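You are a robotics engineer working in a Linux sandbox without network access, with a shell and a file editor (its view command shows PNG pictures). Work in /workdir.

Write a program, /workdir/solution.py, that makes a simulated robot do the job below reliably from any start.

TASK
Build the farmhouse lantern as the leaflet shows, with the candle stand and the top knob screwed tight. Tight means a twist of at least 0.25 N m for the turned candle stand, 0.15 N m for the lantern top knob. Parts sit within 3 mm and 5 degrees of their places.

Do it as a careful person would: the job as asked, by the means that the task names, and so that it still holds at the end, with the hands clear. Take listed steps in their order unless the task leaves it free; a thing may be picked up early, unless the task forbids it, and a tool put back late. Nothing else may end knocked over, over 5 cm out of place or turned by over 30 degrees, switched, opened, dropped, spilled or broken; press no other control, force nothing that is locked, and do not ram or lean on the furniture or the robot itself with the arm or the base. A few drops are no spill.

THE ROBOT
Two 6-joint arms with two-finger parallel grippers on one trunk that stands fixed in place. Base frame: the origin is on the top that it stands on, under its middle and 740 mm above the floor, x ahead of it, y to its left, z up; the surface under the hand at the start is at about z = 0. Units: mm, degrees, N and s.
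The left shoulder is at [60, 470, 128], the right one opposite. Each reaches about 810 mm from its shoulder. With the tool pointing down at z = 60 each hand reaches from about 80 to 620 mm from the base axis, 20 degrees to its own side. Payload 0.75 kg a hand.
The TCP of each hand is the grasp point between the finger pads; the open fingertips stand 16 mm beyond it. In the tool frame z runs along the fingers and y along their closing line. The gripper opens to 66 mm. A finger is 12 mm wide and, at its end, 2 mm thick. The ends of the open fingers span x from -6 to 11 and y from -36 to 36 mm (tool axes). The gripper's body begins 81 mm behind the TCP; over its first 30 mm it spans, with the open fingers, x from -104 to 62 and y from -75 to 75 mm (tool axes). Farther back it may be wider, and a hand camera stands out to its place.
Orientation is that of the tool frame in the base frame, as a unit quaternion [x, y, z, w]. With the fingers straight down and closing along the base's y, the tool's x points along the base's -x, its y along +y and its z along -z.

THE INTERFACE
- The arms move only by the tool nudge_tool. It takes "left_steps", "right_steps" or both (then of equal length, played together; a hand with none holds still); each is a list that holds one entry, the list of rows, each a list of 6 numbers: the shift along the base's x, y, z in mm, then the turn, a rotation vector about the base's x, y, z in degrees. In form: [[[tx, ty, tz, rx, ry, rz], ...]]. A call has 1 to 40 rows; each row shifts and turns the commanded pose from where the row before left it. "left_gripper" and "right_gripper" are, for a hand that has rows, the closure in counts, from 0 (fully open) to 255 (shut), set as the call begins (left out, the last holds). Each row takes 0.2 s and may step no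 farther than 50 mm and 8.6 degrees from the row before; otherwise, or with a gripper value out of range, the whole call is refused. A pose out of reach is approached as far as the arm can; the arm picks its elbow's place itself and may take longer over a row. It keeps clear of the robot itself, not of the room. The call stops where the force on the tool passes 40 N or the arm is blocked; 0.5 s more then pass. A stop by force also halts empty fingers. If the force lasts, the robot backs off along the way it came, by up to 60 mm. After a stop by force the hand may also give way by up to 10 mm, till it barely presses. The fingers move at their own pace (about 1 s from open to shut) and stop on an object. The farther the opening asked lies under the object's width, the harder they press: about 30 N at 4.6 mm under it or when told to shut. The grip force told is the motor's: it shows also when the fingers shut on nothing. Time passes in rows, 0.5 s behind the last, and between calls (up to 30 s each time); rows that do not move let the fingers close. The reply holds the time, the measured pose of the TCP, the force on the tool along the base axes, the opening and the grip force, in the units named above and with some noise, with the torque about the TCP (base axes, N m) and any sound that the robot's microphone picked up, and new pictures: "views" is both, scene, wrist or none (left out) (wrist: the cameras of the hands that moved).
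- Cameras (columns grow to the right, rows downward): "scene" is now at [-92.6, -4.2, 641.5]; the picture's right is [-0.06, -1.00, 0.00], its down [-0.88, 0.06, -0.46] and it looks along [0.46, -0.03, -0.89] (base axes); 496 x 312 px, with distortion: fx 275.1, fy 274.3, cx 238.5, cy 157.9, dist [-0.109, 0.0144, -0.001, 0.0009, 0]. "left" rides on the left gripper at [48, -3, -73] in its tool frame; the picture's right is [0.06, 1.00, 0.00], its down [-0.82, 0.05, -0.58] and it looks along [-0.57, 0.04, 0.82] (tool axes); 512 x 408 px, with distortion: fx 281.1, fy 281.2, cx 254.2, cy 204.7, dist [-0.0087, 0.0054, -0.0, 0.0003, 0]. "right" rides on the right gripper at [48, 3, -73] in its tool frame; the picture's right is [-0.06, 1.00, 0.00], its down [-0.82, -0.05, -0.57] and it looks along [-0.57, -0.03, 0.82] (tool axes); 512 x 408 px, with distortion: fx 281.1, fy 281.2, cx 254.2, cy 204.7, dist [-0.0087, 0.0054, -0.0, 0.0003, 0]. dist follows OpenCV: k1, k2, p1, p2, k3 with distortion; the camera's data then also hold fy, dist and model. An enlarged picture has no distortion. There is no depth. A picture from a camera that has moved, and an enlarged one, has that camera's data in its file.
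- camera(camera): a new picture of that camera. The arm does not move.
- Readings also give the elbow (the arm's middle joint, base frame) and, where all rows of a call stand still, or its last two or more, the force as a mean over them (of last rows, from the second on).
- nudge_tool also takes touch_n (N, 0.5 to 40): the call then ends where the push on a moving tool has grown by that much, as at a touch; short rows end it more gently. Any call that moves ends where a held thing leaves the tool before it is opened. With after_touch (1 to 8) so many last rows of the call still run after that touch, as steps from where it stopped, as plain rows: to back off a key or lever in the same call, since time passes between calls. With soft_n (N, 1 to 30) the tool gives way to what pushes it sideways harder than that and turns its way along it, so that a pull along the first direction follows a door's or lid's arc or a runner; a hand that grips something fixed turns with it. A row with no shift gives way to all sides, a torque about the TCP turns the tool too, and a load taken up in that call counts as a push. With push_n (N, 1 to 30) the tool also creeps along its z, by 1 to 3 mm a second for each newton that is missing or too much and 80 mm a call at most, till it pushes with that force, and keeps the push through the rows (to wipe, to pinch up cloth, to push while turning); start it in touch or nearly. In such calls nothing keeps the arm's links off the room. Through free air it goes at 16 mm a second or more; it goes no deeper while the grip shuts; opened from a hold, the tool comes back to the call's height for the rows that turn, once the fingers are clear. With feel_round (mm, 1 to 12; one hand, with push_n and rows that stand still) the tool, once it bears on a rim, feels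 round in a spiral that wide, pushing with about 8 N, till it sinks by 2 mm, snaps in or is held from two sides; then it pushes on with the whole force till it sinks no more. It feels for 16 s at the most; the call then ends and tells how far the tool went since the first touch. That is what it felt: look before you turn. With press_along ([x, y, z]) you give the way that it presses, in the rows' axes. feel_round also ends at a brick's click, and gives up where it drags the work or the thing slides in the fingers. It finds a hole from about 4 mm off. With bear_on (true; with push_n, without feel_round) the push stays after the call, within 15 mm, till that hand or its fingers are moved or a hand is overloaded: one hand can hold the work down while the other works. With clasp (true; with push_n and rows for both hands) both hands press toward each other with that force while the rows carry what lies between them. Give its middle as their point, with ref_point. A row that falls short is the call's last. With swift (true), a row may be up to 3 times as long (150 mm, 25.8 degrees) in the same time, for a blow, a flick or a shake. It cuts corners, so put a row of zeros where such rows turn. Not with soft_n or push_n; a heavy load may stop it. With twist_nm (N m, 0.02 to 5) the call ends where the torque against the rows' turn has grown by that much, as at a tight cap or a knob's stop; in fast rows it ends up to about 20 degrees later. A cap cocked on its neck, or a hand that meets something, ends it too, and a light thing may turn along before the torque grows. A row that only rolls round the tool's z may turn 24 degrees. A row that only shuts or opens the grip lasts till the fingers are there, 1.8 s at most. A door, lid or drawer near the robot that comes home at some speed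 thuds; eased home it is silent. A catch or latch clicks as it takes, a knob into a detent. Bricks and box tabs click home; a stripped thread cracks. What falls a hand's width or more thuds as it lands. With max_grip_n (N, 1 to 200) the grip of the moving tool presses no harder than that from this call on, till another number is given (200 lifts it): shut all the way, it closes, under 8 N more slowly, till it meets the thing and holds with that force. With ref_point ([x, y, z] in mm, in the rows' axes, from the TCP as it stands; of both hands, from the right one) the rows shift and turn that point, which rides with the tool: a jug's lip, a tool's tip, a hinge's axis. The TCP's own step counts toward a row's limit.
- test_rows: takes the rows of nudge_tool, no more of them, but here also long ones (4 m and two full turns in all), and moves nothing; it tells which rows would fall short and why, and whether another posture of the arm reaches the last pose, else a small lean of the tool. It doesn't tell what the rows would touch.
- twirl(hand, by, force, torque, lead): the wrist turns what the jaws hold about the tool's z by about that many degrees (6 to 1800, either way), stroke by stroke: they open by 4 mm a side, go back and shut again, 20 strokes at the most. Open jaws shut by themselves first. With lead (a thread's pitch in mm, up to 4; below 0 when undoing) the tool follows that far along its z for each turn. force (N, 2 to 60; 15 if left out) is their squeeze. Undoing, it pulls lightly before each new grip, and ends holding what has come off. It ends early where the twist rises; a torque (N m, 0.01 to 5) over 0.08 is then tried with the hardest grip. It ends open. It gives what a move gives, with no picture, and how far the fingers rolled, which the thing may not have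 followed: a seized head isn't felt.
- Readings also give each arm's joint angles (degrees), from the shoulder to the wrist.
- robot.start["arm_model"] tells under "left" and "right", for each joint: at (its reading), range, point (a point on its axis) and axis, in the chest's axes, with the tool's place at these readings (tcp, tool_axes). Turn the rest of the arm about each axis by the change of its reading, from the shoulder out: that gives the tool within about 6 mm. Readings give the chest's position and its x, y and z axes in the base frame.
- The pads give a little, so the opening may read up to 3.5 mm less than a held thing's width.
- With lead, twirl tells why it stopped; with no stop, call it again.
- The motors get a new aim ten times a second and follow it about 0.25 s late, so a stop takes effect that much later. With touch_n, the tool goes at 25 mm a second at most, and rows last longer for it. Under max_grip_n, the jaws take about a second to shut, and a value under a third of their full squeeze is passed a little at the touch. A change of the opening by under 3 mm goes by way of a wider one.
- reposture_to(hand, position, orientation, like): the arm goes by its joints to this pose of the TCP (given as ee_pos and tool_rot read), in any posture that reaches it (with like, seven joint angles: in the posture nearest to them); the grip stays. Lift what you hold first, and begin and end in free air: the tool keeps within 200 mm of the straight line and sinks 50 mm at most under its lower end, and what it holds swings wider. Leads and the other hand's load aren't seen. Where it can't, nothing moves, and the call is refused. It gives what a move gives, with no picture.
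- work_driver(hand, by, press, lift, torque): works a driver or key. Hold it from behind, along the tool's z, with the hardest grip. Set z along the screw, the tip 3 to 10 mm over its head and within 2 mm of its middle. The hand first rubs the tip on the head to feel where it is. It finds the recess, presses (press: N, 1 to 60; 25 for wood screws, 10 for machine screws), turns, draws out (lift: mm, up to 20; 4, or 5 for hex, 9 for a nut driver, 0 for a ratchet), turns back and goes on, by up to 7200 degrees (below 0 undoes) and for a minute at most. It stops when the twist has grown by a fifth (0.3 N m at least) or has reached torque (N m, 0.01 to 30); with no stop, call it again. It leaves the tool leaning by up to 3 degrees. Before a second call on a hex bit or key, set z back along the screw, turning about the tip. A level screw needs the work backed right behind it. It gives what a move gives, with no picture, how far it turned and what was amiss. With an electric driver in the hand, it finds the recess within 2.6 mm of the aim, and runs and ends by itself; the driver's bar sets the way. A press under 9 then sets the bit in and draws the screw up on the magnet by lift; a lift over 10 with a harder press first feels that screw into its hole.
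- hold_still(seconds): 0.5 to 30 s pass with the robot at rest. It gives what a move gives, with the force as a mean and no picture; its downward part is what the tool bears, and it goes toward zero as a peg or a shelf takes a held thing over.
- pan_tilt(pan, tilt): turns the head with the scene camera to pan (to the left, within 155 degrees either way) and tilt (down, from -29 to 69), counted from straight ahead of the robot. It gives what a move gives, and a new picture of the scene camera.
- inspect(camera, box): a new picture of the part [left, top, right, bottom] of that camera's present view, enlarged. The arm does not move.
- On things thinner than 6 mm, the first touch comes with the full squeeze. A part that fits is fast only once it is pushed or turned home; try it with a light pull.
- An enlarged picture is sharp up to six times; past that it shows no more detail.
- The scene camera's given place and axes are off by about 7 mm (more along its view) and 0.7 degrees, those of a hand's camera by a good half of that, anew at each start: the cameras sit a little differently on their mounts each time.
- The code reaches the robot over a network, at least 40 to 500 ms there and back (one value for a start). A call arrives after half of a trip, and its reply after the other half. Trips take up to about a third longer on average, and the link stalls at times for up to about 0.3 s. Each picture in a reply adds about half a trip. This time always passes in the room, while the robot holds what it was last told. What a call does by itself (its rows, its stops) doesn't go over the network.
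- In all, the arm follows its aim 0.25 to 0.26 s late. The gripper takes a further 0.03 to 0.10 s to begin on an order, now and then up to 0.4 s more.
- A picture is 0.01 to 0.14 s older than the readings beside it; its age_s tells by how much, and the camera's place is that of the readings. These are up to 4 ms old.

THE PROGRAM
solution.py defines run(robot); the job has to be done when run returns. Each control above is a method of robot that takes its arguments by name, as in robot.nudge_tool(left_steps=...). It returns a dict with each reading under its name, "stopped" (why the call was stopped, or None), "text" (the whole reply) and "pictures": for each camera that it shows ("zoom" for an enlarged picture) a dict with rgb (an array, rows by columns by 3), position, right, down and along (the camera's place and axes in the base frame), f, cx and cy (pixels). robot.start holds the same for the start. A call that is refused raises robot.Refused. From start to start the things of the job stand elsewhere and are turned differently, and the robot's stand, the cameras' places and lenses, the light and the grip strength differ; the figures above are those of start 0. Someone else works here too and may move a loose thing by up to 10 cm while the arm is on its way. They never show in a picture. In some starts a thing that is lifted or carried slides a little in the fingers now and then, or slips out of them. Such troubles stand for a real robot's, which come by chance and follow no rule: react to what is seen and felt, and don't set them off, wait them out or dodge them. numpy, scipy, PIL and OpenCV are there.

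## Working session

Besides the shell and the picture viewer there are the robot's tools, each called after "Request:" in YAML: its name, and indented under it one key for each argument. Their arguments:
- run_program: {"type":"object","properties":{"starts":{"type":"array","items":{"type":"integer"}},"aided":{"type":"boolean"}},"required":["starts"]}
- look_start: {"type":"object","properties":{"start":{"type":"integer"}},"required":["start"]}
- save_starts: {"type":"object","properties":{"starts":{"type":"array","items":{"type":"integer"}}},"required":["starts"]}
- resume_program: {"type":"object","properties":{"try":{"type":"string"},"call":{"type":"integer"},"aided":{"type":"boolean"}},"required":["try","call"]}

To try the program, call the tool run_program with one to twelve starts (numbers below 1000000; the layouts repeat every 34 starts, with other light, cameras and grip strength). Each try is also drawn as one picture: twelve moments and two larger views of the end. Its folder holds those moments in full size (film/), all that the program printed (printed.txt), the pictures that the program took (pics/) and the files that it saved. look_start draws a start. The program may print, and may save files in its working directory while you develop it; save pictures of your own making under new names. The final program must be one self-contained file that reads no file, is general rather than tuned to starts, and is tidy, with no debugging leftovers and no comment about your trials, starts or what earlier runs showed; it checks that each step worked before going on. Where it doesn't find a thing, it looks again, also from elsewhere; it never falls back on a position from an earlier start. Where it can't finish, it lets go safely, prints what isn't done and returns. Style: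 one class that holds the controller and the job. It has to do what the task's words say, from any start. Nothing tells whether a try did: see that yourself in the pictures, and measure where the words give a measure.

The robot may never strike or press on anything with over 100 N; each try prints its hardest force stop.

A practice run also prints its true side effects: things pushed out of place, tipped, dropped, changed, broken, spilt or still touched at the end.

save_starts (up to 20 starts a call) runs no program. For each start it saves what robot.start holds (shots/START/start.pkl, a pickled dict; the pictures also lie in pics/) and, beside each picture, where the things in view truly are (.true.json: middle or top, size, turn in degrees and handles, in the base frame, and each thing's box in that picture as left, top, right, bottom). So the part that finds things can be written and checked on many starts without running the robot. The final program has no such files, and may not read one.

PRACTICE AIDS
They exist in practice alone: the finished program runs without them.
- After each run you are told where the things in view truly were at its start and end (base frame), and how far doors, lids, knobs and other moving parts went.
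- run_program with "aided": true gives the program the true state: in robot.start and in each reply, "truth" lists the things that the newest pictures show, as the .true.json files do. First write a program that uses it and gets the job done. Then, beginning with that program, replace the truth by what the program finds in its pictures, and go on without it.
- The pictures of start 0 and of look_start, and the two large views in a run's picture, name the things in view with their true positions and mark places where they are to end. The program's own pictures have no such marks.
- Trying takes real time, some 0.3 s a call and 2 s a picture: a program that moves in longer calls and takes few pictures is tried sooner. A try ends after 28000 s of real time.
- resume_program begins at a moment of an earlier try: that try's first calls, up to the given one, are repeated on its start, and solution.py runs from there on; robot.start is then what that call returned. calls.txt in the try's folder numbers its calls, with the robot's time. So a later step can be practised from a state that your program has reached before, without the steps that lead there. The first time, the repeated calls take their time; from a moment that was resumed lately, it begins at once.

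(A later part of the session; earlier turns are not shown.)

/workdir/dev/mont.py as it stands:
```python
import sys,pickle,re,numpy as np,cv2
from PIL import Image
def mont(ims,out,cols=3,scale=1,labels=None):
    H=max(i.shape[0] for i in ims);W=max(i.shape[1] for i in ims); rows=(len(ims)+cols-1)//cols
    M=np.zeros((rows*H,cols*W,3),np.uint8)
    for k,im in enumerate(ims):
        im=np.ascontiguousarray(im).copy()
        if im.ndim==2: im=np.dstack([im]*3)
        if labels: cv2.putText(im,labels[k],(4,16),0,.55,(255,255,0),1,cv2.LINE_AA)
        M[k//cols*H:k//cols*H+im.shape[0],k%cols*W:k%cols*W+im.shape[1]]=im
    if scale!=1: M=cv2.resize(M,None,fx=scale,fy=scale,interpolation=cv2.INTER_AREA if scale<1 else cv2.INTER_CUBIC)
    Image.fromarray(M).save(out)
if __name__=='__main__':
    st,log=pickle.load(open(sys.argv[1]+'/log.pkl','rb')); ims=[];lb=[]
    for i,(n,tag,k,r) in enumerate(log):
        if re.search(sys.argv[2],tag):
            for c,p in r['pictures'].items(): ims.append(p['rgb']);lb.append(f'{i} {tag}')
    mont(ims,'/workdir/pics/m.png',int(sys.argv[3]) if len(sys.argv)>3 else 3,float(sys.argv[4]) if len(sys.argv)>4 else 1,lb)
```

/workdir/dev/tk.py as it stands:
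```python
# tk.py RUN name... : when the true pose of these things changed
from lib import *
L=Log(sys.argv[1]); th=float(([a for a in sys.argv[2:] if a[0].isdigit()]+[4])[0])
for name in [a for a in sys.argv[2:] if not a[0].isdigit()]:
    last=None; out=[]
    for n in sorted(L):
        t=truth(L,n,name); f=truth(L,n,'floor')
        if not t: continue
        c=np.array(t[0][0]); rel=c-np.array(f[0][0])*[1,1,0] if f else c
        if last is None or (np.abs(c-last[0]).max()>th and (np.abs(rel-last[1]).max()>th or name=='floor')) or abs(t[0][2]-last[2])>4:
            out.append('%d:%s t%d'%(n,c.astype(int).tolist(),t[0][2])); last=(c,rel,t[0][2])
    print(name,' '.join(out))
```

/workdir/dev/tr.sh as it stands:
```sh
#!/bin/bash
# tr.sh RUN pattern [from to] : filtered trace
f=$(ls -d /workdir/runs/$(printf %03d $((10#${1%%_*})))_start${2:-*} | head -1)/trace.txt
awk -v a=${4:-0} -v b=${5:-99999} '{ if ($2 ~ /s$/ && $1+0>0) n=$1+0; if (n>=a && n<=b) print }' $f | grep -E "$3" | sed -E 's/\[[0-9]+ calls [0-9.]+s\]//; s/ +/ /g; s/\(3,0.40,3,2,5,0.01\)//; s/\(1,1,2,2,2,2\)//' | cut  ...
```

View /workdir/runs/026_start2/film.png

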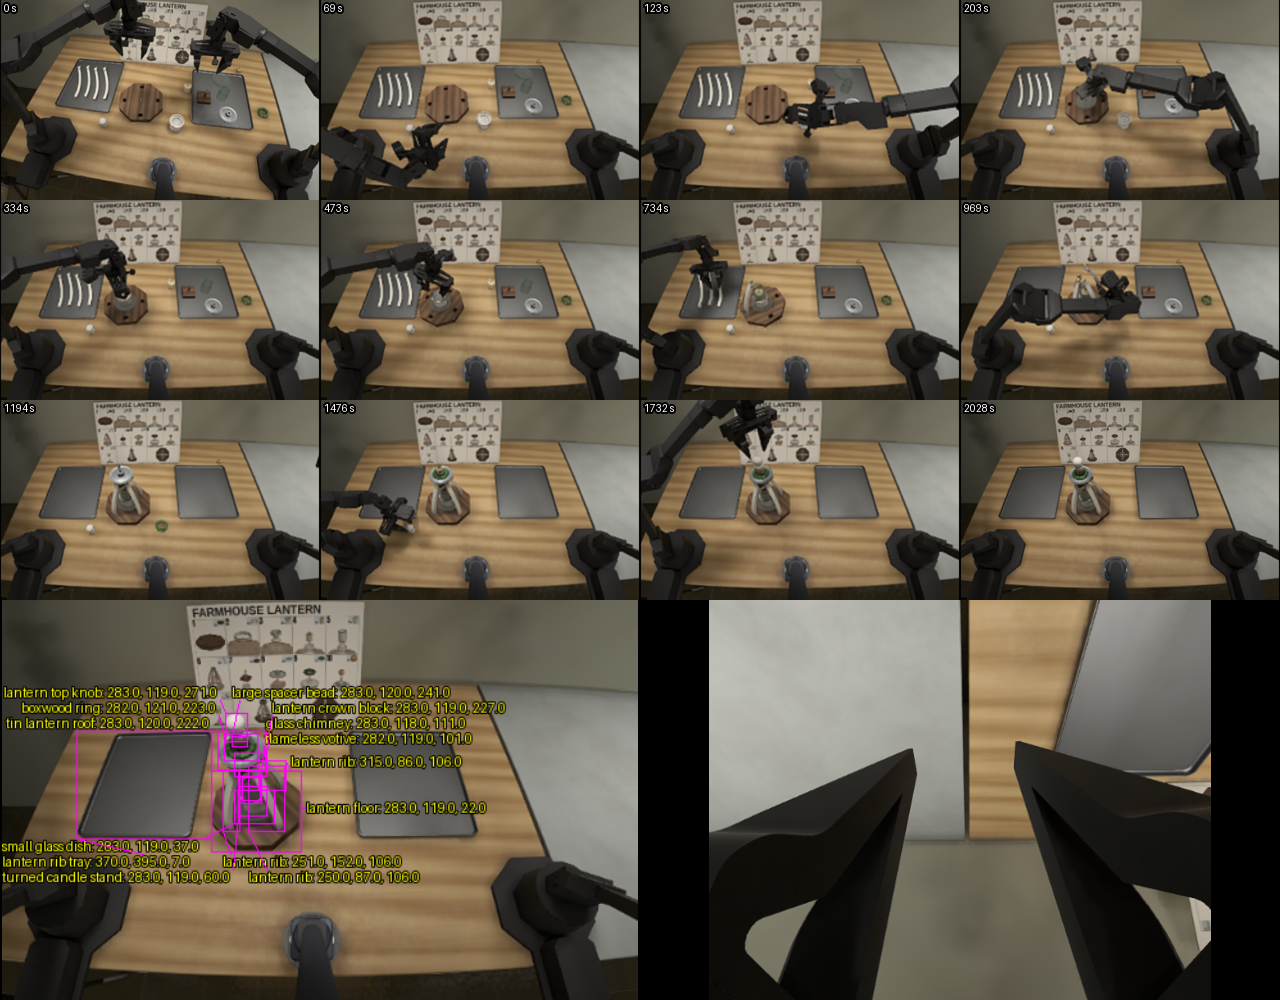

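```bash
cd /workdir && W=200 dev/tr.sh 26 1 'carry|relay|sight|observe|rel |lower|wiggle|MISHAP|grip|seated|set_down' 512 666 | grep -v '^ [slr]:' | cut -c1-185
```

```text
 512 1054s observe right roof (1,1,2,2,2,1) -> agree 0.98 bias [-1.1 0.9 -0.6 -0.5 0.1 -0. ] body [-0.6 -0. 0.8 -0. 0. 0. ]
 rel [ 0.8 0.8 221.7] true [ 0. 0. 222.] tilt 0.5/0 yaw 3.0
 512 1054s seated roof roof 2.30 -> True [-0.6 0.2 0.8] lean 0.1
 513 1054s best_carry ring (ring) -> (6.13,left,[ 1. 1.7 19.4],ring) 
 517 1073s sight_part left ring 20 -> . moved [ 2.1 4.2 -0.6 -0. 0.4 -0. ] l:rin 0.85/127 like 0.19
 521 1079s sight_part left ring 4 (.) -> . moved [ 0. 0. -0.1 0.1 -0.7 -0.1] l:rin 0.85/130 like 0.14
 523 1083s grip left 0 -> (54.9, 32.9)
 525 1086s sight_load left -> moved [ 0.2 -0.2 0.4 0.7 -0. 0. ] l:rin 0.87/128 w 54.9
 525 1086s put left ring MISHAP the ring cannot be put in place as it is held 
 525 1086s work_on ring MISHAP the ring cannot be put in place as it is held 
 527 1088s sight_load left -> moved [ 0.1 -0. -0. -0.4 -0. 0. ] l:rin 0.89/128 w 54.9
 531 1097s grip left 65 -> (64.9, 0.0)
 532 1099s set_down left ([ 57.5 -124.6 -1.4],[160. 0. -0.7],[ 220. -120. -0.7],[130. 120. -0.7],[ 130. -180. -0.7],[ 340. -150. -0.7]) -> 
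 557 1108s best_carry ring (ring) -> (10.98,left,[-0.1 0.1 19.6],ring) 
 557 1108s best_relay ring -> (6.67,right,[ 2.5 2.5 19. ],[160. 0. -0.7]) 
 560 1135s sight_part right ring 20 -> . moved [-0.5 0. -1.6 0.2 -0.1 0.1] r:rin 0.82/119 like 0.27
 562 1137s sight_part right ring 4 (.) -> . moved [-0.2 -0.5 0.1 0.1 -0.2 -0. ] r:rin 0.79/121 like 0.20
 565 1143s grip right 0 -> (52.2, 32.8)
 567 1145s sight_load right -> moved [ 0.6 -0.3 0.6 3. -0.2 -0. ] r:rin 0.82/109 w 52.2
 571 1155s grip right 65 -> (65.3, 0.0)
 572 1157s set_down right ([160. 0. -0.7]) -> 
 573 1157s best_carry ring (ring) -> (6.17,left,[-1.7 1. 19.4],ring) 
 576 1171s sight_part left ring 20 -> . moved [-0.1 -1.7 -0.9 0.5 0.1 -0. ] l:rin 0.85/128 like 0.18
 578 1174s sight_part left ring 4 (.) -> . moved [ 0.3 0.4 0.4 0.5 -0.1 -0.1] l:rin 0.88/128 like 0.16
 580 1178s grip left 0 -> (52.4, 33.1)
 582 1181s sight_load left -> moved [-0.3 0.2 -0.2 0.2 -0. 0. ] l:rin 0.82/114 w 52.4
 587 1186s observe left ring  -> agree 0.82 bias [ 2.2 1.8 -1.6 0. -0.2 0. ] body [-2.4 0.2 1.3 -1.6 0.7 -0. ]
 rel [ 4.6 -0.1 292.7] true [ 5. -2. 292.] tilt 2.6/2 yaw 50.0
 593 1194s observe left ring  -> agree 0.82 bias [ 1.7 1.6 -0.1 0. -0.1 -0. ] body [-0. -0. 0. -0.1 0. -0. ]
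 rel [ 0.2 0.9 279.2] true [ 1. -1. 278.] tilt 0.5/2 yaw 50.0
 600 1203s observe left ring  -> agree 0.78 bias [ 0.7 2. 1.2 -0.2 -0.1 -0.2] body [ 0.3 -0.1 -0.1 0.4 0.4 0. ]
 rel [ -0.1 0.3 241.7] true [ 1. -1. 239.] tilt 0.3/2 yaw 50.0
 600 1203s put left ring MISHAP the ring has turned too far in the fingers 
 600 1203s work_on ring MISHAP the ring has turned too far in the fingers 
 602 1207s sight_load left -> moved [-0.2 0.1 -0. -0. -0.2 0. ] l:rin 0.83/118 w 52.4
 606 1220s grip left 65 -> (65.4, 0.1)
 607 1222s set_down left ([160.2 -1.2 -1.2],[160. 0. -0.7],[ 220. -120. -0.7],[130. 120. -0.7],[ 130. -180. -0.7],[ 340. -150. -0.7]) -> 
 632 1231s best_carry ring (ring) -> (11.77,left,[-1.9 -0.5 19.4],ring) 
 632 1231s best_relay ring -> (8.62,left,[ 3.4 0.9 19. ],[160. 0. -0.7]) 
 634 1259s sight_part left ring 20 -> . moved [-1. -4. 0.7 0.5 0.3 0.4] l:rin 0.81/130 like 0.19
 636 1261s sight_part left ring 4 (.) -> . moved [-0.4 0.1 -0.1 -0. 0.7 0.8] l:rin 0.88/129 like 0.15
 638 1266s grip left 0 -> (53.6, 32.9)
 640 1268s sight_load left -> moved [-0.1 0.1 0.2 -0.6 -0.3 0. ] l:rin 0.83/128 w 53.6
 645 1275s observe left ring  -> agree 0.76 bias [ 1.2 2. 1.7 0. 0.2 -0. ] body [-0.2 -0.1 -0.1 0.8 -0.7 0. ]
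 rel [ 2.6 -2.4 295.8] true [ 3. -2. 294.] tilt 2.5/4 yaw 40.0
 649 1279s observe left ring  -> agree 0.79 bias [ 1. 2. 1. 0.1 0.3 -0. ] body [ 0.5 0.2 -0.5 0.9 0.2 0. ]
 rel [ -0.5 0.4 273. ] true [ -1. 0. 272.] tilt 1.0/1 yaw 40.0
 656 1289s observe left ring  -> agree 0.76 bias [ 0.8 1.6 1.1 0.1 0.1 -0. ] body [ 0.7 0.1 -0.1 -0.6 1.5 -0. ]
 rel [ 0.5 1.4 243.6] true [ -1. 2. 243.] tilt 1.2/1 yaw 40.0
 659 1296s sight_load left -> moved [ 0.1 -0.1 -0.1 0.2 -0.1 -0. ] l:rin 0.85/103 w 53.6
 659 1296s lower left ring 3 0.06 -> 2.22 xy [0.2 0.3] F [ 3. -6.9 2.7] rel [ 0.8 0.7 225.5] true [ 0. 1. 225.] tilt 0.3/2 yaw 40.0
 661 1299s sight_load left -> moved [ 0.4 -0.1 0.2 -1.1 0.3 0. ] l:rin 0.85/101 w 53.5
 661 1299s lower left ring -5.00 0.15 -> 0.65 xy [0.2 0.5] F [ 2.9 -4.6 2.9] rel [ 0.9 0.9 223.9] true [ 0. 1. 223.] tilt 1.0/0 yaw 40.0
 662 1302s grip left 65 -> (64.7, 0.1)
 666 1304s observe left ring (1,1,2,2,2,1) -> agree 0.76 bias [1.1 1.9 0.7 0.2 0. 0.1] body [ 0.2 0.3 1.1 -2.6 0.5 0. ]
 rel [ 0.8 1. 224. ] true [ 0. 1. 223.] tilt 2.6/0 yaw 40.0
 666 1304s seated ring ring 2.30 -> True [ 0.1 -0.1 1.1] lean 2.7
```

```bash
cd /workdir && W=200 dev/tr.sh 26 4 'carry|relay|sight|observe|rel |lower|wiggle|MISHAP|grip|seated|set_down' 879 926 | grep -v '^ [slr]:' | cut -c1-165; echo;  W=200 dev/tr.sh 26 2 'carry|sight_load|observe|rel |lower|wiggle|MISHAP|grip|seated|set_down' 536 572 | grep -v '^ [slr]:' | cut -c1-165
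```

```text
 879 1593s observe left ring (1,1,2,2,2,1) -> agree 0.66 bias [-1.3 -4. -0.1 0.4 -0.5 0.1] body [ 0.9 -0.8 0.3 -0.8 1.3 -0. ]
 rel [ -0.4 1.3 222.6] true [ -1. 1. 223.] tilt 1.6/0 yaw -173.0
 879 1593s seated ring ring 2.30 -> True [0.8 0.8 0.3] lean 1.5
 880 1593s best_carry bead (bead) -> (0.64,right,[-2.7 -4.7 20.1],bead) 
 884 1609s sight_part right bead 20 -> . moved [ 2.9 -2.8 1.6 -0.1 0.1 -0. ] r:bea 0.94/78 like 0.38
 886 1611s sight_part right bead 4 (.) -> . moved [-0.7 -0.3 0.1 0. -0.2 -0.3] r:bea 0.99/72 like 0.33
 888 1615s grip right 0 -> (24.1, 27.2)
 890 1618s sight_load right -> moved [-0.2 0.1 0. 0.4 -0. -0. ] r:bea 0.81/52 w 24.1
 895 1625s observe right bead  -> agree 0.82 bias [-1.2 -2.7 2.3 -0.2 -0.2 -0. ] body [-3.5 -0.5 0.9 -1.2 -4. 0. ]
 rel [ -0.1 -2.4 302.4] true [ 4. 4. 299.] tilt 5.5/2 yaw -122.0
 900 1630s observe right bead  -> agree 0.84 bias [-0.3 -0.5 0.3 -0.4 -0.3 0. ] body [ 1.8 0.6 -0.3 1.4 -0.4 0. ]
 rel [ 1.8 4.1 272.8] true [ 4. 6. 271.] tilt 1.4/4 yaw -122.0
 904 1638s sight_load right -> moved [ 0.1 -0.1 -0. -0.2 0. 0. ] r:bea 0.82/56 w 24.1
 904 1638s lower right bead 19 0.06 -> 32.20 xy [0.4 0.1] F [0.9 3.9 6.8] rel [ 0.2 0.7 272.3] true [ 2. 3. 271.] tilt 1.9/2 yaw -121.0
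 906 1642s sight_load right -> moved [ 0.4 -0.1 0.4 -1.2 -0.1 0. ] r:bea 0.89/63 w 24.0
 906 1642s wiggle right bead 17 [0. 0.] -> 29.76 xy [ 0.1 -1.3] F [-0.5 -1.1 -1.3] rel [ -0. -0.7 269.8] true [ 2. 1. 268.] tilt 1.7/18 yaw -125.0
 912 1646s observe right bead  -> agree 0.84 bias [-0.1 -0.3 0.7 -0.8 -0.3 0. ] body [-1.3 -0.5 0.8 0.9 12.3 0. ]
 rel [ 0.5 0.4 278. ] true [ 3. 4. 275.] tilt 12.0/19 yaw -125.0
 916 1656s sight_load right -> moved [ 0.3 0. 1. 0.8 -0. -0. ] r:bea 0.80/44 w 22.3
 916 1656s lower right bead 19 0.06 -> 26.95 xy [0.5 0.5] F [1. 4.4 3.5] rel [ 0.4 1.5 266.9] true [ 2. 5. 265.] tilt 1.2/30 yaw -145.0
 918 1661s sight_load right -> moved [ 0.2 -0.5 0.9 1. -0. 0. ] r:bea 0.79/48 w 21.9
 918 1661s wiggle right bead 17 [-0. 0.] -> 27.69 xy [ 0. -0.5] F [-0.2 -0.4 3.6] rel [ -0.1 0.5 267.7] true [ 1. 3. 265.] tilt 1.5/30 yaw -144.0
 924 1665s observe right bead  -> agree 0.75 bias [-0.4 2.4 -2.7 -0. -0.7 0. ] body [-1.1 -0.9 0.3 8.1 -3.5 -0.1]
 rel [ -0.2 3.2 273.4] true [ 1. 4. 274.] tilt 9.1/31 yaw -144.0
 924 1665s put right bead MISHAP the bead has turned too far in the fingers 
 924 1665s work_on bead MISHAP the bead has turned too far in the fingers 
 926 1668s sight_load right -> moved [ 0.1 0. 0.1 0.9 -0. 0. ] r:bea 0.84/50 w 21.9
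 926 1668s set_down right ([ 637.4 -239. 1.7],[160. -30. 0.],[370. -30. 0.],[ 310. -180. 4.],[ 130. -150. 0.],[430. 60. 0.]) MISHAP the bead cannot be set down 
 926 1668s clear_hands MISHAP the bead cannot be set down 
 926 1668s recover MISHAP the bead cannot be set down 

 536 1266s observe left ring (1,1,2,2,2,1) -> agree 0.70 bias [ 1.6 -2.4 0.5 0.3 0.2 0.2] body [ 0. -0.1 0.3 -0.9 0. -0. ]
 rel [ 0.3 -0.2 223.3] true [ 0. 0. 223.] tilt 0.9/0 yaw 41.0
 536 1266s seated ring ring 2.30 -> True [-0.2 0.1 0.3] lean 0.9
 537 1266s best_carry bead (bead) -> (2.36,right,[-0. -5.4 20.1],bead) 
 545 1291s grip right 0 -> (23.4, 22.5)
 547 1294s sight_load right -> moved [ 0.1 0.1 0.3 0.2 0. -0. ] r:bea 0.86/44 w 23.4
 552 1302s observe right bead  -> agree 0.80 bias [-0. -2. 1.8 0.2 0.2 0. ] body [-3.7 0.4 0.8 -0.3 -3.6 0. ]
 rel [ 0.6 -0.7 296.9] true [ 3. 6. 293.] tilt 3.0/2 yaw -35.0
 558 1310s observe right bead  -> agree 0.82 bias [ 0.1 -0.3 1. -0.2 0.3 0.1] body [-0.3 0.2 -0. 0.9 0.9 0. ]
 rel [ 1.1 -0.2 277.1] true [ 3. 5. 274.] tilt 1.6/3 yaw -35.0
 563 1322s sight_load right -> moved [-5.6 0.2 -6.7 -1.2 0.8 0. ] r:bea 0.86/70 w 22.3
 563 1322s lower right bead 19 0.06 -> 25.22 xy [ 0.3 -0.8] F [1.6 3.4 4.9] rel [ 1. -1.2 266. ] true [ 4. 6. 270.] tilt 1.9/8 yaw -46.0
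 565 1329s sight_load right -> moved [ 0.3 0.5 0.6 -0.3 -0. -0. ] r:bea 0.85/74 w 22.3
 565 1329s wiggle right bead 17 [0. 0.] -> 25.90 xy [-1.2 -1. ] F [-2.1 -4.9 1.4] rel [ -0.3 -0.7 266.7] true [ 3. 7. 270.] tilt 1.6/8 yaw -46.0
 571 1334s observe right bead  -> agree 0.79 bias [ 0.1 0.7 0.3 -0.2 -0. 0.1] body [-2.7 -0.2 -3.3 -0.6 -9.2 0.1]
 rel [ -0.1 -0.8 271.8] true [ 4. 8. 280.] tilt 9.9/9 yaw -46.0
 571 1334s put right bead MISHAP the bead has turned too far in the fingers 
 571 1334s work_on bead MISHAP the bead has turned too far in the fingers 
```

```bash
cd /workdir && W=200 dev/tr.sh 26 9 'carry|relay|observe|rel |lower|wiggle|MISHAP|grip|seated|set_down|!!' 689 790 | grep -v '^ [slr]:' | cut -c1-175
```

```text
 689 1366s observe right bead (1,1,2,2,2,1) -> agree 0.89 bias [ 0.2 0.7 1. -0.3 -0.2 0. ] body [ 0.3 0.4 0.9 -0.3 -0.1 -0. ]
 rel [ -0.2 -0. 242.6] true [ 0. -1. 241.] tilt 0.7/0 yaw 81.0
 689 1366s seated bead bead 3.00 -> True [-0.5 0.1 0.9] lean 0.3
 690 1366s best_carry knob (knob) -> (3.27,left,[ 1. 1.7 34.4],knob) 
 698 1388s grip left 0 -> (29.7, 32.5)
 705 1398s observe left knob  -> agree 0.97 bias [-2.7 -2.7 2.1 0.7 -0.5 0. ] body [-0. 0.1 -0.1 -0.2 -0.1 -0. ]
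 rel [ 1.6 -2.2 302.3] true [ 5. -2. 298.] tilt 3.0/3 yaw 95.0
 710 1403s observe left knob  -> agree 0.97 bias [-4.8 -3. 4. 0.8 -0.6 0. ] body [ 0.1 0. -0.2 -0.1 -0.2 -0. ]
 rel [ -0.9 0.5 289.6] true [ 5. 1. 283.] tilt 0.3/1 yaw 96.0
 716 1414s lower left knob 2.50 0.06 -> 15.69 xy [-0.2 -1.1] F [ 0.8 -1.5 12.6] rel [ 0. -0.1 287.3] true [ 6. 0. 281.] tilt 2.0/1 yaw 96.0
 718 1419s wiggle left knob 0.50 [0. 0.] -> 15.66 xy [-0.3 -1.3] F [ 0.7 -0.4 9.9] rel [ 0.1 -0.2 287.3] true [ 6. 0. 281.] tilt 2.3/1 yaw 96.0
 724 1423s observe left knob  -> agree 0.98 bias [-3.4 -3.1 2.1 0.8 -1.1 0. ] body [-0.1 -0. -0.1 -0.1 2.1 0. ]
 rel [ 1.1 -0.1 285.6] true [ 5. 0. 281.] tilt 2.0/2 yaw 95.0
 729 1433s lower left knob 2.50 0.06 -> 13.75 xy [1.2 0. ] F [ 2.2 -2.2 9.1] rel [ -0.2 1.6 285.2] true [ 4. 2. 281.] tilt 1.6/2 yaw 96.0
 731 1438s wiggle left knob 0.50 [-0. 0.] -> 13.56 xy [0.7 0. ] F [-1.3 2.3 7.2] rel [ -0.6 1.3 285. ] true [ 4. 2. 281.] tilt 1.9/2 yaw 96.0
 737 1443s observe left knob  -> agree 0.96 bias [-3.9 -2.4 2.1 0.3 -0.7 0.1] body [-0. -0. 0.1 0.2 0.2 -0. ]
 rel [ -1.8 0.6 286.3] true [ 3. 1. 281.] tilt 0.1/1 yaw 96.0
 743 1454s lower left knob 2.50 0.06 -> 14.15 xy [-0.6 -1.6] F [-0.4 1.7 8.4] rel [ -0.7 -1. 285.6] true [ 4. -1. 281.] tilt 1.7/2 yaw 95.0
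 745 1459s wiggle left knob 0.50 [ 0.1 -0.8] -> 14.22 xy [-0.9 -2.1] F [ 0.7 -0.3 9.3] rel [ -0.6 -1.5 285.7] true [ 4. -1. 281.] tilt 2.0/1 yaw 94.0
 751 1464s observe left knob  -> agree 0.95 bias [-5.4 -3.1 3.4 0.6 -1.2 0. ] body [-0.1 0. -0. -0. 0.8 0. ]
 rel [ -1.7 -1.3 286.8] true [ 4. -1. 281.] tilt 1.6/1 yaw 95.0
 754 1470s lower left knob 2.50 0.06 -> 15.40 xy [0.3 1. ] F [ 1.8 -1. 9. ] rel [ -1.9 1.6 286.8] true [ 4. 2. 281.] tilt 2.0/2 yaw 95.0
 756 1475s wiggle left knob 0.50 [0.8 0.9] -> 15.33 xy [0.4 0.7] F [ 1. -1.9 12.3] rel [ -1.7 1.5 286.7] true [ 4. 2. 281.] tilt 2.2/2 yaw 95.0
 762 1480s observe left knob  -> agree 0.94 bias [-5.9 -3.3 4. 0.5 -1. 0. ] body [-0. -0. 0. 0.2 -0. 0. ]
 rel [ -2.2 1.4 287.5] true [ 5. 2. 281.] tilt 0.4/1 yaw 95.0
 768 1491s lower left knob 2.50 0.06 -> 15.78 xy [-1.5 -0.4] F [ 0.9 1. 11.7] rel [ -2. -1. 287.1] true [ 5. 0. 281.] tilt 1.8/2 yaw 95.0
 770 1496s wiggle left knob 0.50 [-1.6 -0.2] -> 15.78 xy [-2. -0.3] F [-0.2 1.8 10. ] rel [ -2.5 -1.2 287.1] true [ 4. 0. 281.] tilt 2.1/1 yaw 95.0
 776 1500s observe left knob  -> agree 0.96 bias [-3. -2.6 1.3 0.6 -0.7 -0. ] body [-0. -0. -0. 0.1 1.1 -0. ]
 rel [ 0.7 -1.1 284.5] true [ 5. -1. 281.] tilt 1.3/2 yaw 95.0
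 780 1508s lower left knob 2.50 0.06 -> 13.02 xy [ 1.1 -1.2] F [ 1.8 -0.8 12.1] rel [ -0. 0.5 284.4] true [ 4. 0. 281.] tilt 1.4/1 yaw 96.0
 782 1513s wiggle left knob 0.50 [ 1.6 -1.1] -> 12.97 xy [ 1.5 -1. ] F [-1.5 1.9 8.1] rel [ -0.1 0.9 284.4] true [ 4. 1. 281.] tilt 1.5/2 yaw 96.0
 783 1516s put left knob MISHAP the knob does not go in 
 783 1516s work_on knob MISHAP the knob does not go in 
 790 1536s grip left 41 -> (40.8, 0.1)
```

```bash
cd /workdir && W=400 dev/tr.sh 26 9 '^ +[slr]:' 710 710;  W=400 dev/tr.sh 26 2 '^ +[slr]:' 558 558; python3 - <<'E'
import sys; sys.path.insert(0,'dev')
from lib import *
ims=[cv2.imread('/workdir/runs/026_start%d/ov/%04d.jpg'%(k,n))[...,::-1] for k,ns in ((9,(708,709,710)),(2,(556,557,558))) for n in ns]
mont(ims,'/workdir/pics/m.png',3,1.0,[str(i) for i in range(6)])
E
```

```text
 l:roo 0.72/18 l:roo 0.60/81 s:roo 0.94/95 l:rin 0.56/16 l:rin 0.61/74 s:rin 0.65/89 l:bea 0.68/34 l:bea 0.65/62 s:bea 0.96/67 l:kno 0.95/131 l:kno 0.98/114 s:kno 0.98/84
 r:blo 1.00/25 r:blo 1.00/54 s:blo 0.44/36 r:roo 1.00/79 s:roo 0.85/112 r:rin 0.59/51 s:rin 0.58/89 r:bea 0.83/54 r:bea 0.81/54
```

View /workdir/pics/m.png

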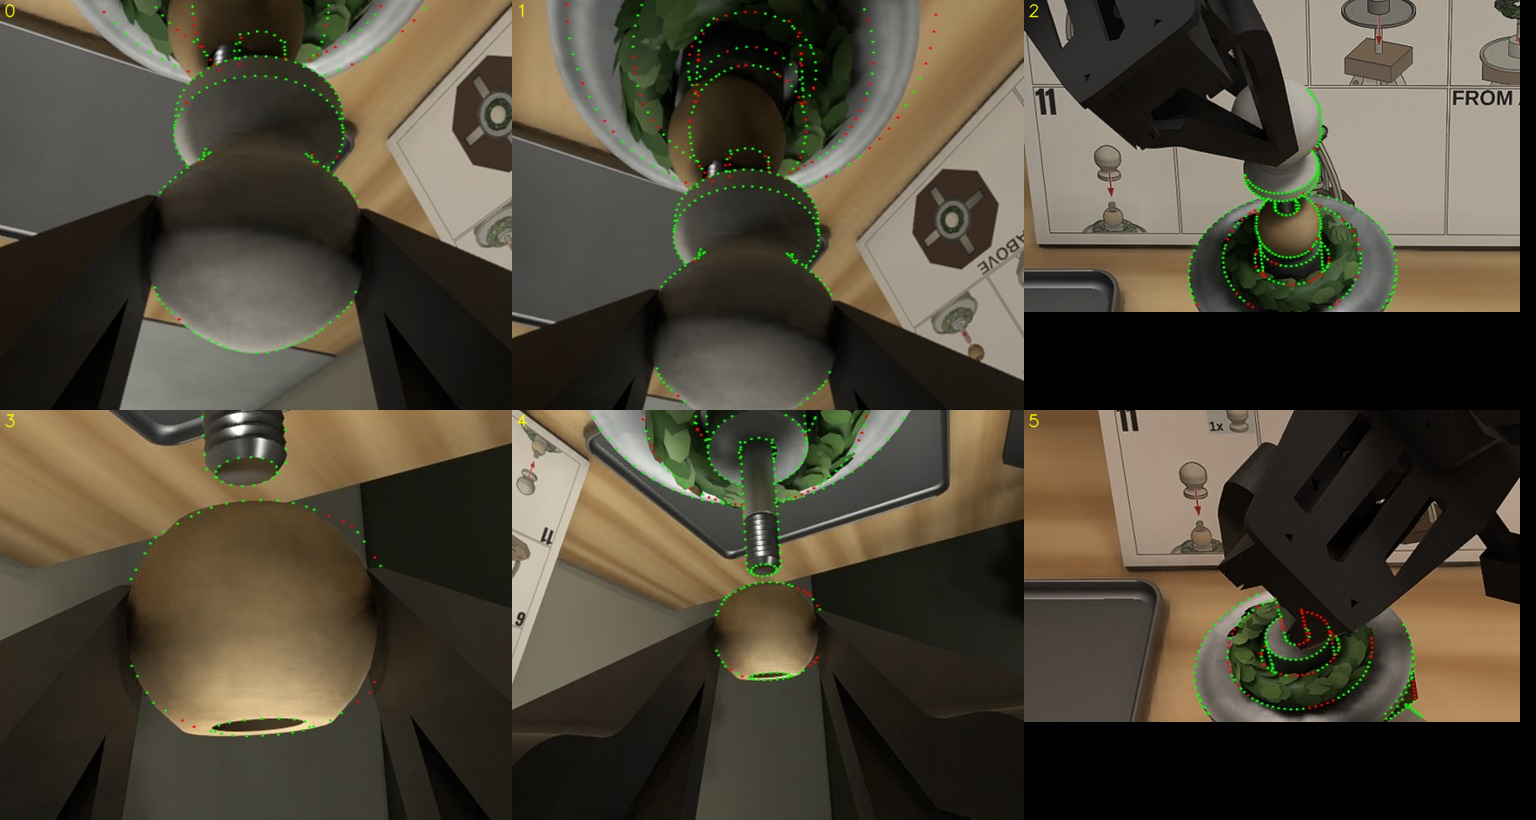

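```bash
cd /workdir && python3 dev/tk.py 026_9 block | tail -8; python3 dev/tk.py 026_6 block | tail -8;  W=200 dev/tr.sh 26 9 'carry|relay|rel |lower|wiggle|MISHAP|grip|seated|set_down|!!|swing|stroke|shows' 790 1000 | grep -v '^ [slr]:' | cut -c1-175 | head -50
```

```text
block 0:[298, -284, 38] t0 478:[298, -284, 108] t0 480:[297, 40, 256] t3 485:[293, 37, 242] t0 490:[291, 36, 228] t0 880:[291, 39, 234] t1 886:[296, 35, 229] t2 888:[296, 35, 234] t2 890:[295, 36, 228] t3 894:[293, 36, 238] t2 901:[291, 38, 233] t3 902:[295, 38, 228] t4 906:[293, 39, 234] t3 907:[293, 38, 260] t3 909:[269, 475, 48] t68 911:[270, 472, 41] t91 912:[271, 472, 38] t103 913:[273, 472, 35] t109 914:[280, 475, 34] t108
block 0:[302, -263, 38] t0 417:[303, -263, 107] t0 419:[291, 35, 257] t2 424:[285, 34, 241] t1 431:[285, 34, 229] t0 1076:[289, 36, 234] t2 1079:[288, 34, 228] t1 1083:[290, 35, 233] t2 1091:[286, 34, 227] t0 1095:[288, 36, 232] t1 1101:[291, 31, 234] t1 1105:[289, 32, 228] t1 1109:[291, 32, 233] t2 1110:[294, 34, 259] t3 1112:[198, 169, 45] t23 1114:[198, 168, 69] t22 1116:[183, 206, 42] t12 1117:[183, 205, 66] t12 1119:[168, 172, 34] t0 1120:[170, 167, 34] t0
 790 1536s grip left 41 -> (40.8, 0.1)
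 791 1538s set_down left ([213.8 503.6 1.9],[160. -90. 0.],[ 310. -120. 0.],[130. 30. 0.],[430. -60. 0.],[250. 270. 4.]) -> 
 818 1545s best_carry knob (knob) -> (3.48,left,[ 1. 1.7 34.4],knob) 
 825 1570s grip left 0 -> (29.8, 31.8)
 rel [ -1.2 -4.8 296.1] true [ 2. -5. 293.] tilt 2.7/2 yaw 145.0
 rel [ -0.5 -0.2 288.1] true [ 4. 0. 285.] tilt 0.5/0 yaw 144.0
 840 1593s lower left knob 2.50 0.06 -> 12.41 xy [ 0.8 -1. ] F [ 0.6 -2.4 7.1] rel [ -2.3 0.8 284.4] true [ 2. 1. 281.] tilt 1.4/2 yaw 146.0
 842 1598s wiggle left knob 0.50 [0. 0.] -> 12.18 xy [ 1. -0.7] F [ 1. -4.4 9.2] rel [ -2.6 1. 284.2] true [ 1. 1. 281.] tilt 1.4/2 yaw 145.0
 rel [ -5.2 -1. 288.1] true [ -1. -1. 284.] tilt 0.6/0 yaw 145.0
 853 1612s lower left knob 2.50 0.06 -> 12.42 xy [-0.7 -0.5] F [ 1.1 -4.1 9.6] rel [ -2.7 -1.1 284.5] true [ 2. -1. 281.] tilt 1.4/2 yaw 144.0
 855 1617s wiggle left knob 0.50 [-0. 0.] -> 12.25 xy [ 0.1 -0.3] F [-1.8 2. 6.1] rel [ -3. -0.3 284.4] true [ 1. 0. 281.] tilt 1.4/2 yaw 143.0
 rel [ -3.5 -2.2 285.9] true [ 2. -2. 282.] tilt 0.8/0 yaw 144.0
 865 1629s lower left knob 2.50 0.06 -> 11.97 xy [ 0.4 -1.6] F [-1.1 2.9 3.3] rel [ -2.4 0.2 284.5] true [ 3. 0. 281.] tilt 1.2/2 yaw 145.0
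 867 1634s wiggle left knob 0.50 [ 0.1 -0.8] -> 11.99 xy [ 0.4 -1.6] F [ 0.6 -4.3 12.8] rel [ -2.5 0.3 284.5] true [ 3. 0. 281.] tilt 1.5/2 yaw 145.0
 rel [ -4.1 -2.2 289.8] true [ 2. -2. 286.] tilt 0.3/1 yaw 145.0
 877 1646s lower left knob 2.50 0.06 -> 9.72 xy [-0.4 1. ] F [ 1.5 -4. 9.5] rel [ -5.5 -1.3 282.6] true [ 0. -1. 278.] tilt 1.1/0 yaw 146.0
 879 1651s wiggle left knob 0.50 [0.8 0.9] -> 9.60 xy [-0.2 0.9] F [ 1. -5. 11.3] rel [ -5.6 -1.2 282.5] true [ 0. 0. 278.] tilt 1.3/0 yaw 146.0
 rel [ -5.7 -1.2 287. ] true [ 0. -1. 285.] tilt 1.5/1 yaw 146.0
 891 1666s lower left knob 2.50 0.06 -> 7.69 xy [-0.7 -0.6] F [ 1.3 -4.3 6. ] rel [ -6.3 -1.4 280.9] true [ 0. -1. 279.] tilt 2.6/3 yaw 146.0
 893 1672s wiggle left knob 0.50 [-1.6 -0.2] -> 7.37 xy [0.5 0.1] F [-2. 3.4 0. ] rel [ -7.3 -0.2 280.6] true [ -1. 0. 279.] tilt 2.8/3 yaw 145.0
 rel [ -5.5 -1. 290.2] true [ -1. 0. 287.] tilt 2.2/2 yaw 146.0
 903 1684s lower left knob 2.50 0.06 -> 8.66 xy [ 1.5 -2.7] F [ 0.6 -1.5 4.5] rel [ -6.1 0. 282. ] true [ -2. 0. 279.] tilt 3.7/4 yaw 147.0
 905 1689s wiggle left knob 0.50 [ 1.6 -1.1] -> 8.76 xy [ 2. -2.8] F [0.3 1.9 3.1] rel [ -6.2 0.6 282.1] true [ -2. 0. 279.] tilt 3.9/4 yaw 147.0
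 906 1692s put left knob MISHAP the knob does not go in 
 906 1692s work_on knob MISHAP the knob does not go in 
 913 1709s grip left 41 -> (40.5, 0.1)
 914 1711s set_down left ([216.7 505.3 1.9],[160. -90. 0.],[ 310. -120. 0.],[130. 30. 0.],[430. -60. 0.],[250. 270. 4.]) -> 
 rel [ -4.9 -1.2 229.5] true [-13. 437. 34.] tilt 4.4/108 yaw 41.0
 930 1730s shows left block -> False 
 rel [ -4.2 1.4 229. ] true [-13. 437. 34.] tilt 1.6/108 yaw 41.0
 936 1744s shows right block -> False 
 rel [ -8.5 0.4 226.1] true [-11. 436. 35.] tilt 2.6/112 yaw -131.0
 942 1757s shows left roof -> False 
 rel [ -4.9 0.6 222. ] true [-11. 436. 35.] tilt 2.0/112 yaw -131.0
 947 1770s shows right roof -> False 
 rel [ -4.2 -0.2 224.1] true [-20. 443. 28.] tilt 3.5/108 yaw 43.0
 953 1783s shows left ring -> False 
 rel [ -2.8 1.5 223.4] true [-20. 443. 28.] tilt 10.6/108 yaw 43.0
 958 1796s shows right ring -> False 
 rel [ -5.8 -3. 249.5] true [-29. 449. 27.] tilt 5.0/108 yaw -131.0
 964 1809s shows left bead -> False 
 rel [ -7.8 -0.9 246.8] true [-29. 449. 27.] tilt 5.6/108 yaw -131.0
 969 1821s shows right bead -> False 
 rel [ -1.9 -0.5 227.4] true [-13. 437. 34.] tilt 0.4/108 yaw 41.0
 975 1834s shows left block -> False 
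 rel [ -1. -0.6 226.4] true [-13. 437. 34.] tilt 3.3/108 yaw 41.0
 980 1845s shows right block -> False 
```

```bash
cd /workdir && for k in 1 2; do W=200 dev/tr.sh 26 $k 'lower.*knob|wiggle.*knob|seated knob' | cut -c1-165; W=250 dev/tr.sh 26 $k '^ ?[0-9]+ [0-9]+s +(stroke knob|best_stroke knob|!!)| stroke knob| best_stroke knob|!! ' 700 1030 | cut -c1-175 ; done
```

```text
 742 1445s lower left knob 2.50 0.06 -> 8.91 xy [0. 0.6] F [-0.5 0.4 0.8] rel [ -2.1 0.6 280.5] true [ 0. 0. 278.] tilt 0.4/0 yaw 127.0
 744 1450s wiggle left knob 0.50 [0. 0.] -> 8.69 xy [-0.1 0.3] F [ 0.3 -0.7 4.4] rel [ -2.1 0.4 280.3] true [ 0. 0. 278.] tilt 0.9/0 yaw 127.0
 756 1466s lower left knob 2.50 0.06 -> 3.14 xy [0.4 0.7] F [ 3. -4.2 1. ] rel [ -3.1 1.2 275.5] true [ 0. 2. 279.] tilt 0.1/1 yaw 128.0
 758 1468s lower left knob 0.50 0.15 -> 2.95 xy [0.3 0.5] F [ 0.9 -1.2 -0.8] rel [ -3.1 1.1 275.3] true [ 0. 2. 279.] tilt 0.6/1 yaw 128.0
 763 1472s seated knob knob 2.30 -> False [0.1 1. 8.7] lean 0.1
 768 1484s wiggle left knob -4.50 (0,0) -> 8.23 xy [-0.8 -0. ] F [ 0.3 -1.1 7.5] rel [ -3.3 -0.6 280.3] true [ 0. 0. 278.] tilt 1.6/0 yaw 128.0
 773 1488s seated knob knob 3.00 -> False [0.1 1.3 9.1] lean 0.0
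 777 1498s wiggle left knob -4.50 (0,0) -> 8.98 xy [-0.1 0.6] F [-1.8 1.9 2.2] rel [ -3.1 -0.3 280.9] true [ 0. 1. 278.] tilt 1.4/0 yaw 128.0
 782 1502s seated knob knob 4.00 -> True [0.2 1.3 9.1] lean 0.1
 782 1502s best_stroke knob 372 -> (left,[-3.8 6.6 30.4],110) 
 791 1522s stroke knob 372 -> (97.33,False) wound 0 [356.0, 12.0, 278.0] y30.0 t0 floor [356.0, 12.0, 22.0] y80.0 t0
 791 1522s best_stroke knob 372 -> (left,[-4.9 5.9 30.4],120) 
 802 1546s stroke knob 372 -> (107.94,False) wound 97 [356.0, 12.0, 278.0] y-76.0 t0 floor [356.0, 12.0, 22.0] y80.0 t0
 802 1546s best_stroke knob 372 -> (left,[-4.9 5.9 30.4],120) 
 812 1569s stroke knob 372 -> (108.02,False) wound 205 [356.0, 12.0, 277.0] y178.0 t0 floor [356.0, 12.0, 22.0] y80.0 t0
 812 1569s best_stroke knob 372 -> (left,[-4.9 5.9 30.4],120) 
 822 1595s stroke knob 372 -> (108.01,False) wound 313 [356.0, 12.0, 277.0] y71.0 t0 floor [356.0, 12.0, 22.0] y80.0 t0
 822 1595s best_stroke knob 372 -> (left,[-4.9 5.9 30.4],120) 
 831 1617s stroke knob 372 -> (107.99,False) wound 421 [356.0, 13.0, 277.0] y-35.0 t0 floor [356.0, 12.0, 22.0] y80.0 t0
 831 1617s best_stroke knob 372 -> (left,[-4.9 5.9 30.4],120) 
 841 1642s stroke knob 372 -> (108.01,False) wound 529 [356.0, 13.0, 276.0] y-142.0 t0 floor [356.0, 13.0, 22.0] y80.0 t0
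 841 1642s best_stroke knob 372 -> (left,[-4.9 5.9 30.4],120) 
 851 1667s stroke knob 372 -> (108.01,False) wound 637 [356.0, 13.0, 276.0] y113.0 t0 floor [356.0, 13.0, 22.0] y80.0 t0
 851 1667s best_stroke knob 372 -> (left,[-4.9 5.9 30.4],120) 
 861 1692s stroke knob 372 -> (107.96,False) wound 745 [356.0, 13.0, 275.0] y6.0 t0 floor [356.0, 13.0, 22.0] y80.0 t0
 861 1692s best_stroke knob 372 -> (left,[-4.9 5.9 30.4],120) 
 870 1714s stroke knob 372 -> (108.03,False) wound 853 [356.0, 13.0, 275.0] y-100.0 t0 floor [356.0, 13.0, 22.0] y80.0 t0
 870 1714s best_stroke knob 372 -> (left,[-4.9 5.9 30.4],120) 
 880 1738s stroke knob 372 -> (108.01,False) wound 961 [356.0, 13.0, 275.0] y153.0 t0 floor [356.0, 13.0, 22.0] y80.0 t0
 880 1738s best_stroke knob 372 -> (left,[-4.9 5.9 30.4],120) 
 889 1761s stroke knob 372 -> (108.02,False) wound 1069 [356.0, 13.0, 274.0] y46.0 t0 floor [356.0, 13.0, 22.0] y80.0 t0
 889 1761s best_stroke knob 372 -> (left,[-4.9 5.9 30.4],120) 
 900 1788s stroke knob 372 -> (107.98,False) wound 1177 [356.0, 13.0, 274.0] y-60.0 t0 floor [356.0, 13.0, 22.0] y80.0 t0
 900 1788s best_stroke knob 372 -> (left,[-4.9 5.9 30.4],120) 
 911 1813s stroke knob 372 -> (107.99,False) wound 1285 [356.0, 13.0, 274.0] y-167.0 t0 floor [356.0, 13.0, 22.0] y80.0 t0
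 911 1813s best_stroke knob 372 -> (left,[-4.9 5.9 30.4],120) 
 920 1835s stroke knob 372 -> (107.99,False) wound 1393 [356.0, 13.0, 273.0] y88.0 t0 floor [356.0, 13.0, 22.0] y80.0 t0
 920 1835s best_stroke knob 372 -> (left,[-4.9 5.9 30.4],120) 
 929 1858s stroke knob 372 -> (108.00,False) wound 1501 [356.0, 13.0, 273.0] y-18.0 t0 floor [356.0, 13.0, 22.0] y80.0 t0
 929 1858s best_stroke knob 372 -> (left,[-4.9 5.9 30.4],120) 
 939 1880s stroke knob 372 -> (107.99,False) wound 1609 [356.0, 13.0, 272.0] y-124.0 t0 floor [356.0, 13.0, 22.0] y80.0 t0
 939 1880s best_stroke knob 372 -> (left,[-4.9 5.9 30.4],120) 
 949 1904s stroke knob 372 -> (107.97,False) wound 1717 [356.0, 13.0, 272.0] y130.0 t0 floor [356.0, 13.0, 22.0] y80.0 t0
 949 1904s best_stroke knob 372 -> (left,[-4.9 5.9 30.4],120) 
 959 1928s stroke knob 372 -> (108.03,False) wound 1825 [356.0, 13.0, 272.0] y24.0 t0 floor [356.0, 13.0, 22.0] y80.0 t0
 959 1928s best_stroke knob 372 -> (left,[-4.9 5.9 30.4],120) 
 970 1955s stroke knob 372 -> (107.96,False) wound 1933 [356.0, 13.0, 271.0] y-82.0 t0 floor [356.0, 13.0, 22.0] y80.0 t0
 970 1955s best_stroke knob 372 -> (left,[-4.9 5.9 30.4],120) 
 981 1981s stroke knob 372 -> (108.01,False) wound 2041 [356.0, 13.0, 271.0] y172.0 t0 floor [356.0, 13.0, 22.0] y80.0 t0
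 981 1981s best_stroke knob 372 -> (left,[-4.9 5.9 30.4],120) 
 988 2003s !! nudge_tool stopped in row 14 (left hand): the torque grew by the amount asked
 992 2011s stroke knob 372 -> (67.29,True) wound 2149 [355.0, 12.0, 271.0] y92.0 t0 floor [355.0, 12.0, 22.0] y79.0 t0
 992 2011s best_stroke knob 90 -> (left,[-2.2 6. 31.7],90) 
 998 2025s !! nudge_tool stopped in row 6 (left hand): the torque grew by the amount asked
1002 2033s stroke knob 90 -> (6.14,True) wound 2217 [351.0, 11.0, 271.0] y76.0 t0 floor [351.0, 10.0, 22.0] y75.0 t0
 665 1507s lower left knob 2.50 0.06 -> 16.00 xy [0.2 0.4] F [ 0.7 0.8 14.8] rel [ -2.9 -0.4 287.7] true [ 5. 3. 281.] tilt 1.4/2 yaw 34.0
 667 1512s wiggle left knob 0.50 [0. 0.] -> 15.62 xy [0.5 0.9] F [-1.4 4.1 6.8] rel [ -2.7 -0. 287.3] true [ 5. 3. 280.] tilt 0.7/2 yaw 44.0
 677 1528s lower left knob 2.50 0.06 -> 15.31 xy [0.1 0.1] F [-0.5 2.9 12.6] rel [ -3.1 -0.7 286.9] true [ 4. 3. 281.] tilt 1.8/2 yaw 44.0
 679 1534s wiggle left knob 0.50 [-0. 0.] -> 12.55 xy [-3.6 -1.8] F [ 1.3 -2.1 10.1] rel [ -5.9 -3.8 284.1] true [ 1. 0. 278.] tilt 0.7/0 yaw 45.0
 692 1556s lower left knob 2.50 0.06 -> 11.46 xy [-1.6 -0. ] F [ 0.1 -1.8 5.9] rel [ -6.4 -1.8 283.5] true [ 2. 3. 279.] tilt 1.4/1 yaw 47.0
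 694 1562s wiggle left knob 0.50 [ 0.1 -0.8] -> 10.91 xy [-3.6 -1.7] F [-1.7 -1.2 6.4] rel [ -8. -3.8 282.9] true [ 1. 1. 278.] tilt 1.9/0 yaw 46.0
 704 1578s lower left knob 2.50 0.06 -> 6.97 xy [-0.4 0.2] F [-1. -0.3 1. ] rel [ -5.6 2.1 280.8] true [ 5. 2. 280.] tilt 1.9/1 yaw 44.0
 706 1584s wiggle left knob 0.50 [0.8 0.9] -> 6.67 xy [-0.6 -0.4] F [ 0.8 -1.1 5.2] rel [ -5.7 1.5 280.6] true [ 5. 1. 279.] tilt 2.0/1 yaw 44.0
 708 1587s lower left knob 0.50 0.15 -> 6.72 xy [-0.6 -0.6] F [ 0.8 -1.7 5.8] rel [ -5.6 1.3 280.6] true [ 5. 1. 279.] tilt 2.1/1 yaw 44.0
 713 1592s seated knob knob 2.30 -> False [0.3 0.4 9. ] lean 0.9
 717 1604s wiggle left knob -4.50 (0,0) -> 9.98 xy [-1.9 0.2] F [-0.7 0.7 9.6] rel [ -5.8 0.3 283.7] true [ -1. -1. 279.] tilt 2.7/4 yaw 44.0
 722 1609s seated knob knob 3.00 -> False [0. 0.5 8.9] lean 1.2
 726 1621s wiggle left knob -4.50 (0,0) -> 10.20 xy [-1.5 0.2] F [-1.7 2.1 9.3] rel [ -4.7 -1. 283.6] true [ -1. 0. 279.] tilt 2.3/4 yaw 44.0
 731 1626s seated knob knob 4.00 -> True [-0.3 0.5 9. ] lean 0.8
 731 1626s best_stroke knob 372 -> (left,[-0. -0. 34.],220) 
 740 1655s stroke knob 372 -> (208.44,False) wound 0 [283.0, 119.0, 278.0] y-161.0 t0 floor [283.0, 119.0, 22.0] y45.0 t0
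 740 1655s best_stroke knob 372 -> (left,[-0. -0. 34.],220) 
 753 1690s stroke knob 372 -> (207.89,False) wound 208 [283.0, 119.0, 277.0] y-7.0 t0 floor [283.0, 119.0, 22.0] y45.0 t0
 753 1690s best_stroke knob 372 -> (left,[-0. -0. 34.],220) 
 763 1720s stroke knob 372 -> (207.89,False) wound 416 [283.0, 119.0, 276.0] y149.0 t0 floor [283.0, 119.0, 22.0] y45.0 t0
 763 1720s best_stroke knob 372 -> (left,[-0. -0. 34.],220) 
 775 1754s stroke knob 372 -> (208.07,False) wound 624 [283.0, 119.0, 276.0] y-56.0 t0 floor [283.0, 119.0, 22.0] y45.0 t0
 775 1754s best_stroke knob 372 -> (left,[-0. -0. 34.],220) 
 786 1785s stroke knob 372 -> (208.02,False) wound 832 [283.0, 119.0, 275.0] y98.0 t0 floor [283.0, 119.0, 22.0] y45.0 t0
 786 1785s best_stroke knob 372 -> (left,[-0. -0. 34.],220) 
 796 1815s stroke knob 372 -> (207.98,False) wound 1040 [283.0, 119.0, 274.0] y-109.0 t0 floor [283.0, 119.0, 22.0] y45.0 t0
 796 1815s best_stroke knob 372 -> (left,[-0. -0. 34.],220) 
 806 1844s stroke knob 372 -> (208.04,False) wound 1248 [283.0, 119.0, 273.0] y46.0 t0 floor [283.0, 119.0, 22.0] y45.0 t0
 806 1844s best_stroke knob 372 -> (left,[-0. -0. 34.],220) 
 816 1874s stroke knob 372 -> (207.94,False) wound 1456 [283.0, 119.0, 273.0] y-159.0 t0 floor [283.0, 119.0, 22.0] y45.0 t0
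 816 1874s best_stroke knob 372 -> (left,[-0. -0. 34.],220) 
 828 1907s stroke knob 372 -> (208.15,False) wound 1664 [283.0, 119.0, 272.0] y-3.0 t0 floor [283.0, 119.0, 22.0] y45.0 t0
 828 1907s best_stroke knob 372 -> (left,[-0. -0. 34.],220) 
 838 1937s stroke knob 372 -> (207.96,False) wound 1872 [283.0, 119.0, 271.0] y154.0 t0 floor [283.0, 119.0, 22.0] y45.0 t0
 838 1937s best_stroke knob 372 -> (left,[-0. -0. 34.],220) 
 845 1961s !! nudge_tool stopped in row 20 (left hand): the torque grew by the amount asked
 849 1970s stroke knob 372 -> (128.00,True) wound 2080 [283.0, 119.0, 271.0] y17.0 t0 floor [283.0, 119.0, 22.0] y45.0 t0
 849 1970s best_stroke knob 90 -> (left,[-3. 1.7 33.4],90) 
 855 1986s !! nudge_tool stopped in row 8 (left hand): the torque grew by the amount asked
 859 1995s stroke knob 90 -> (14.57,True) wound 2208 [283.0, 119.0, 271.0] y14.0 t0 floor [283.0, 119.0, 22.0] y45.0 t0
```

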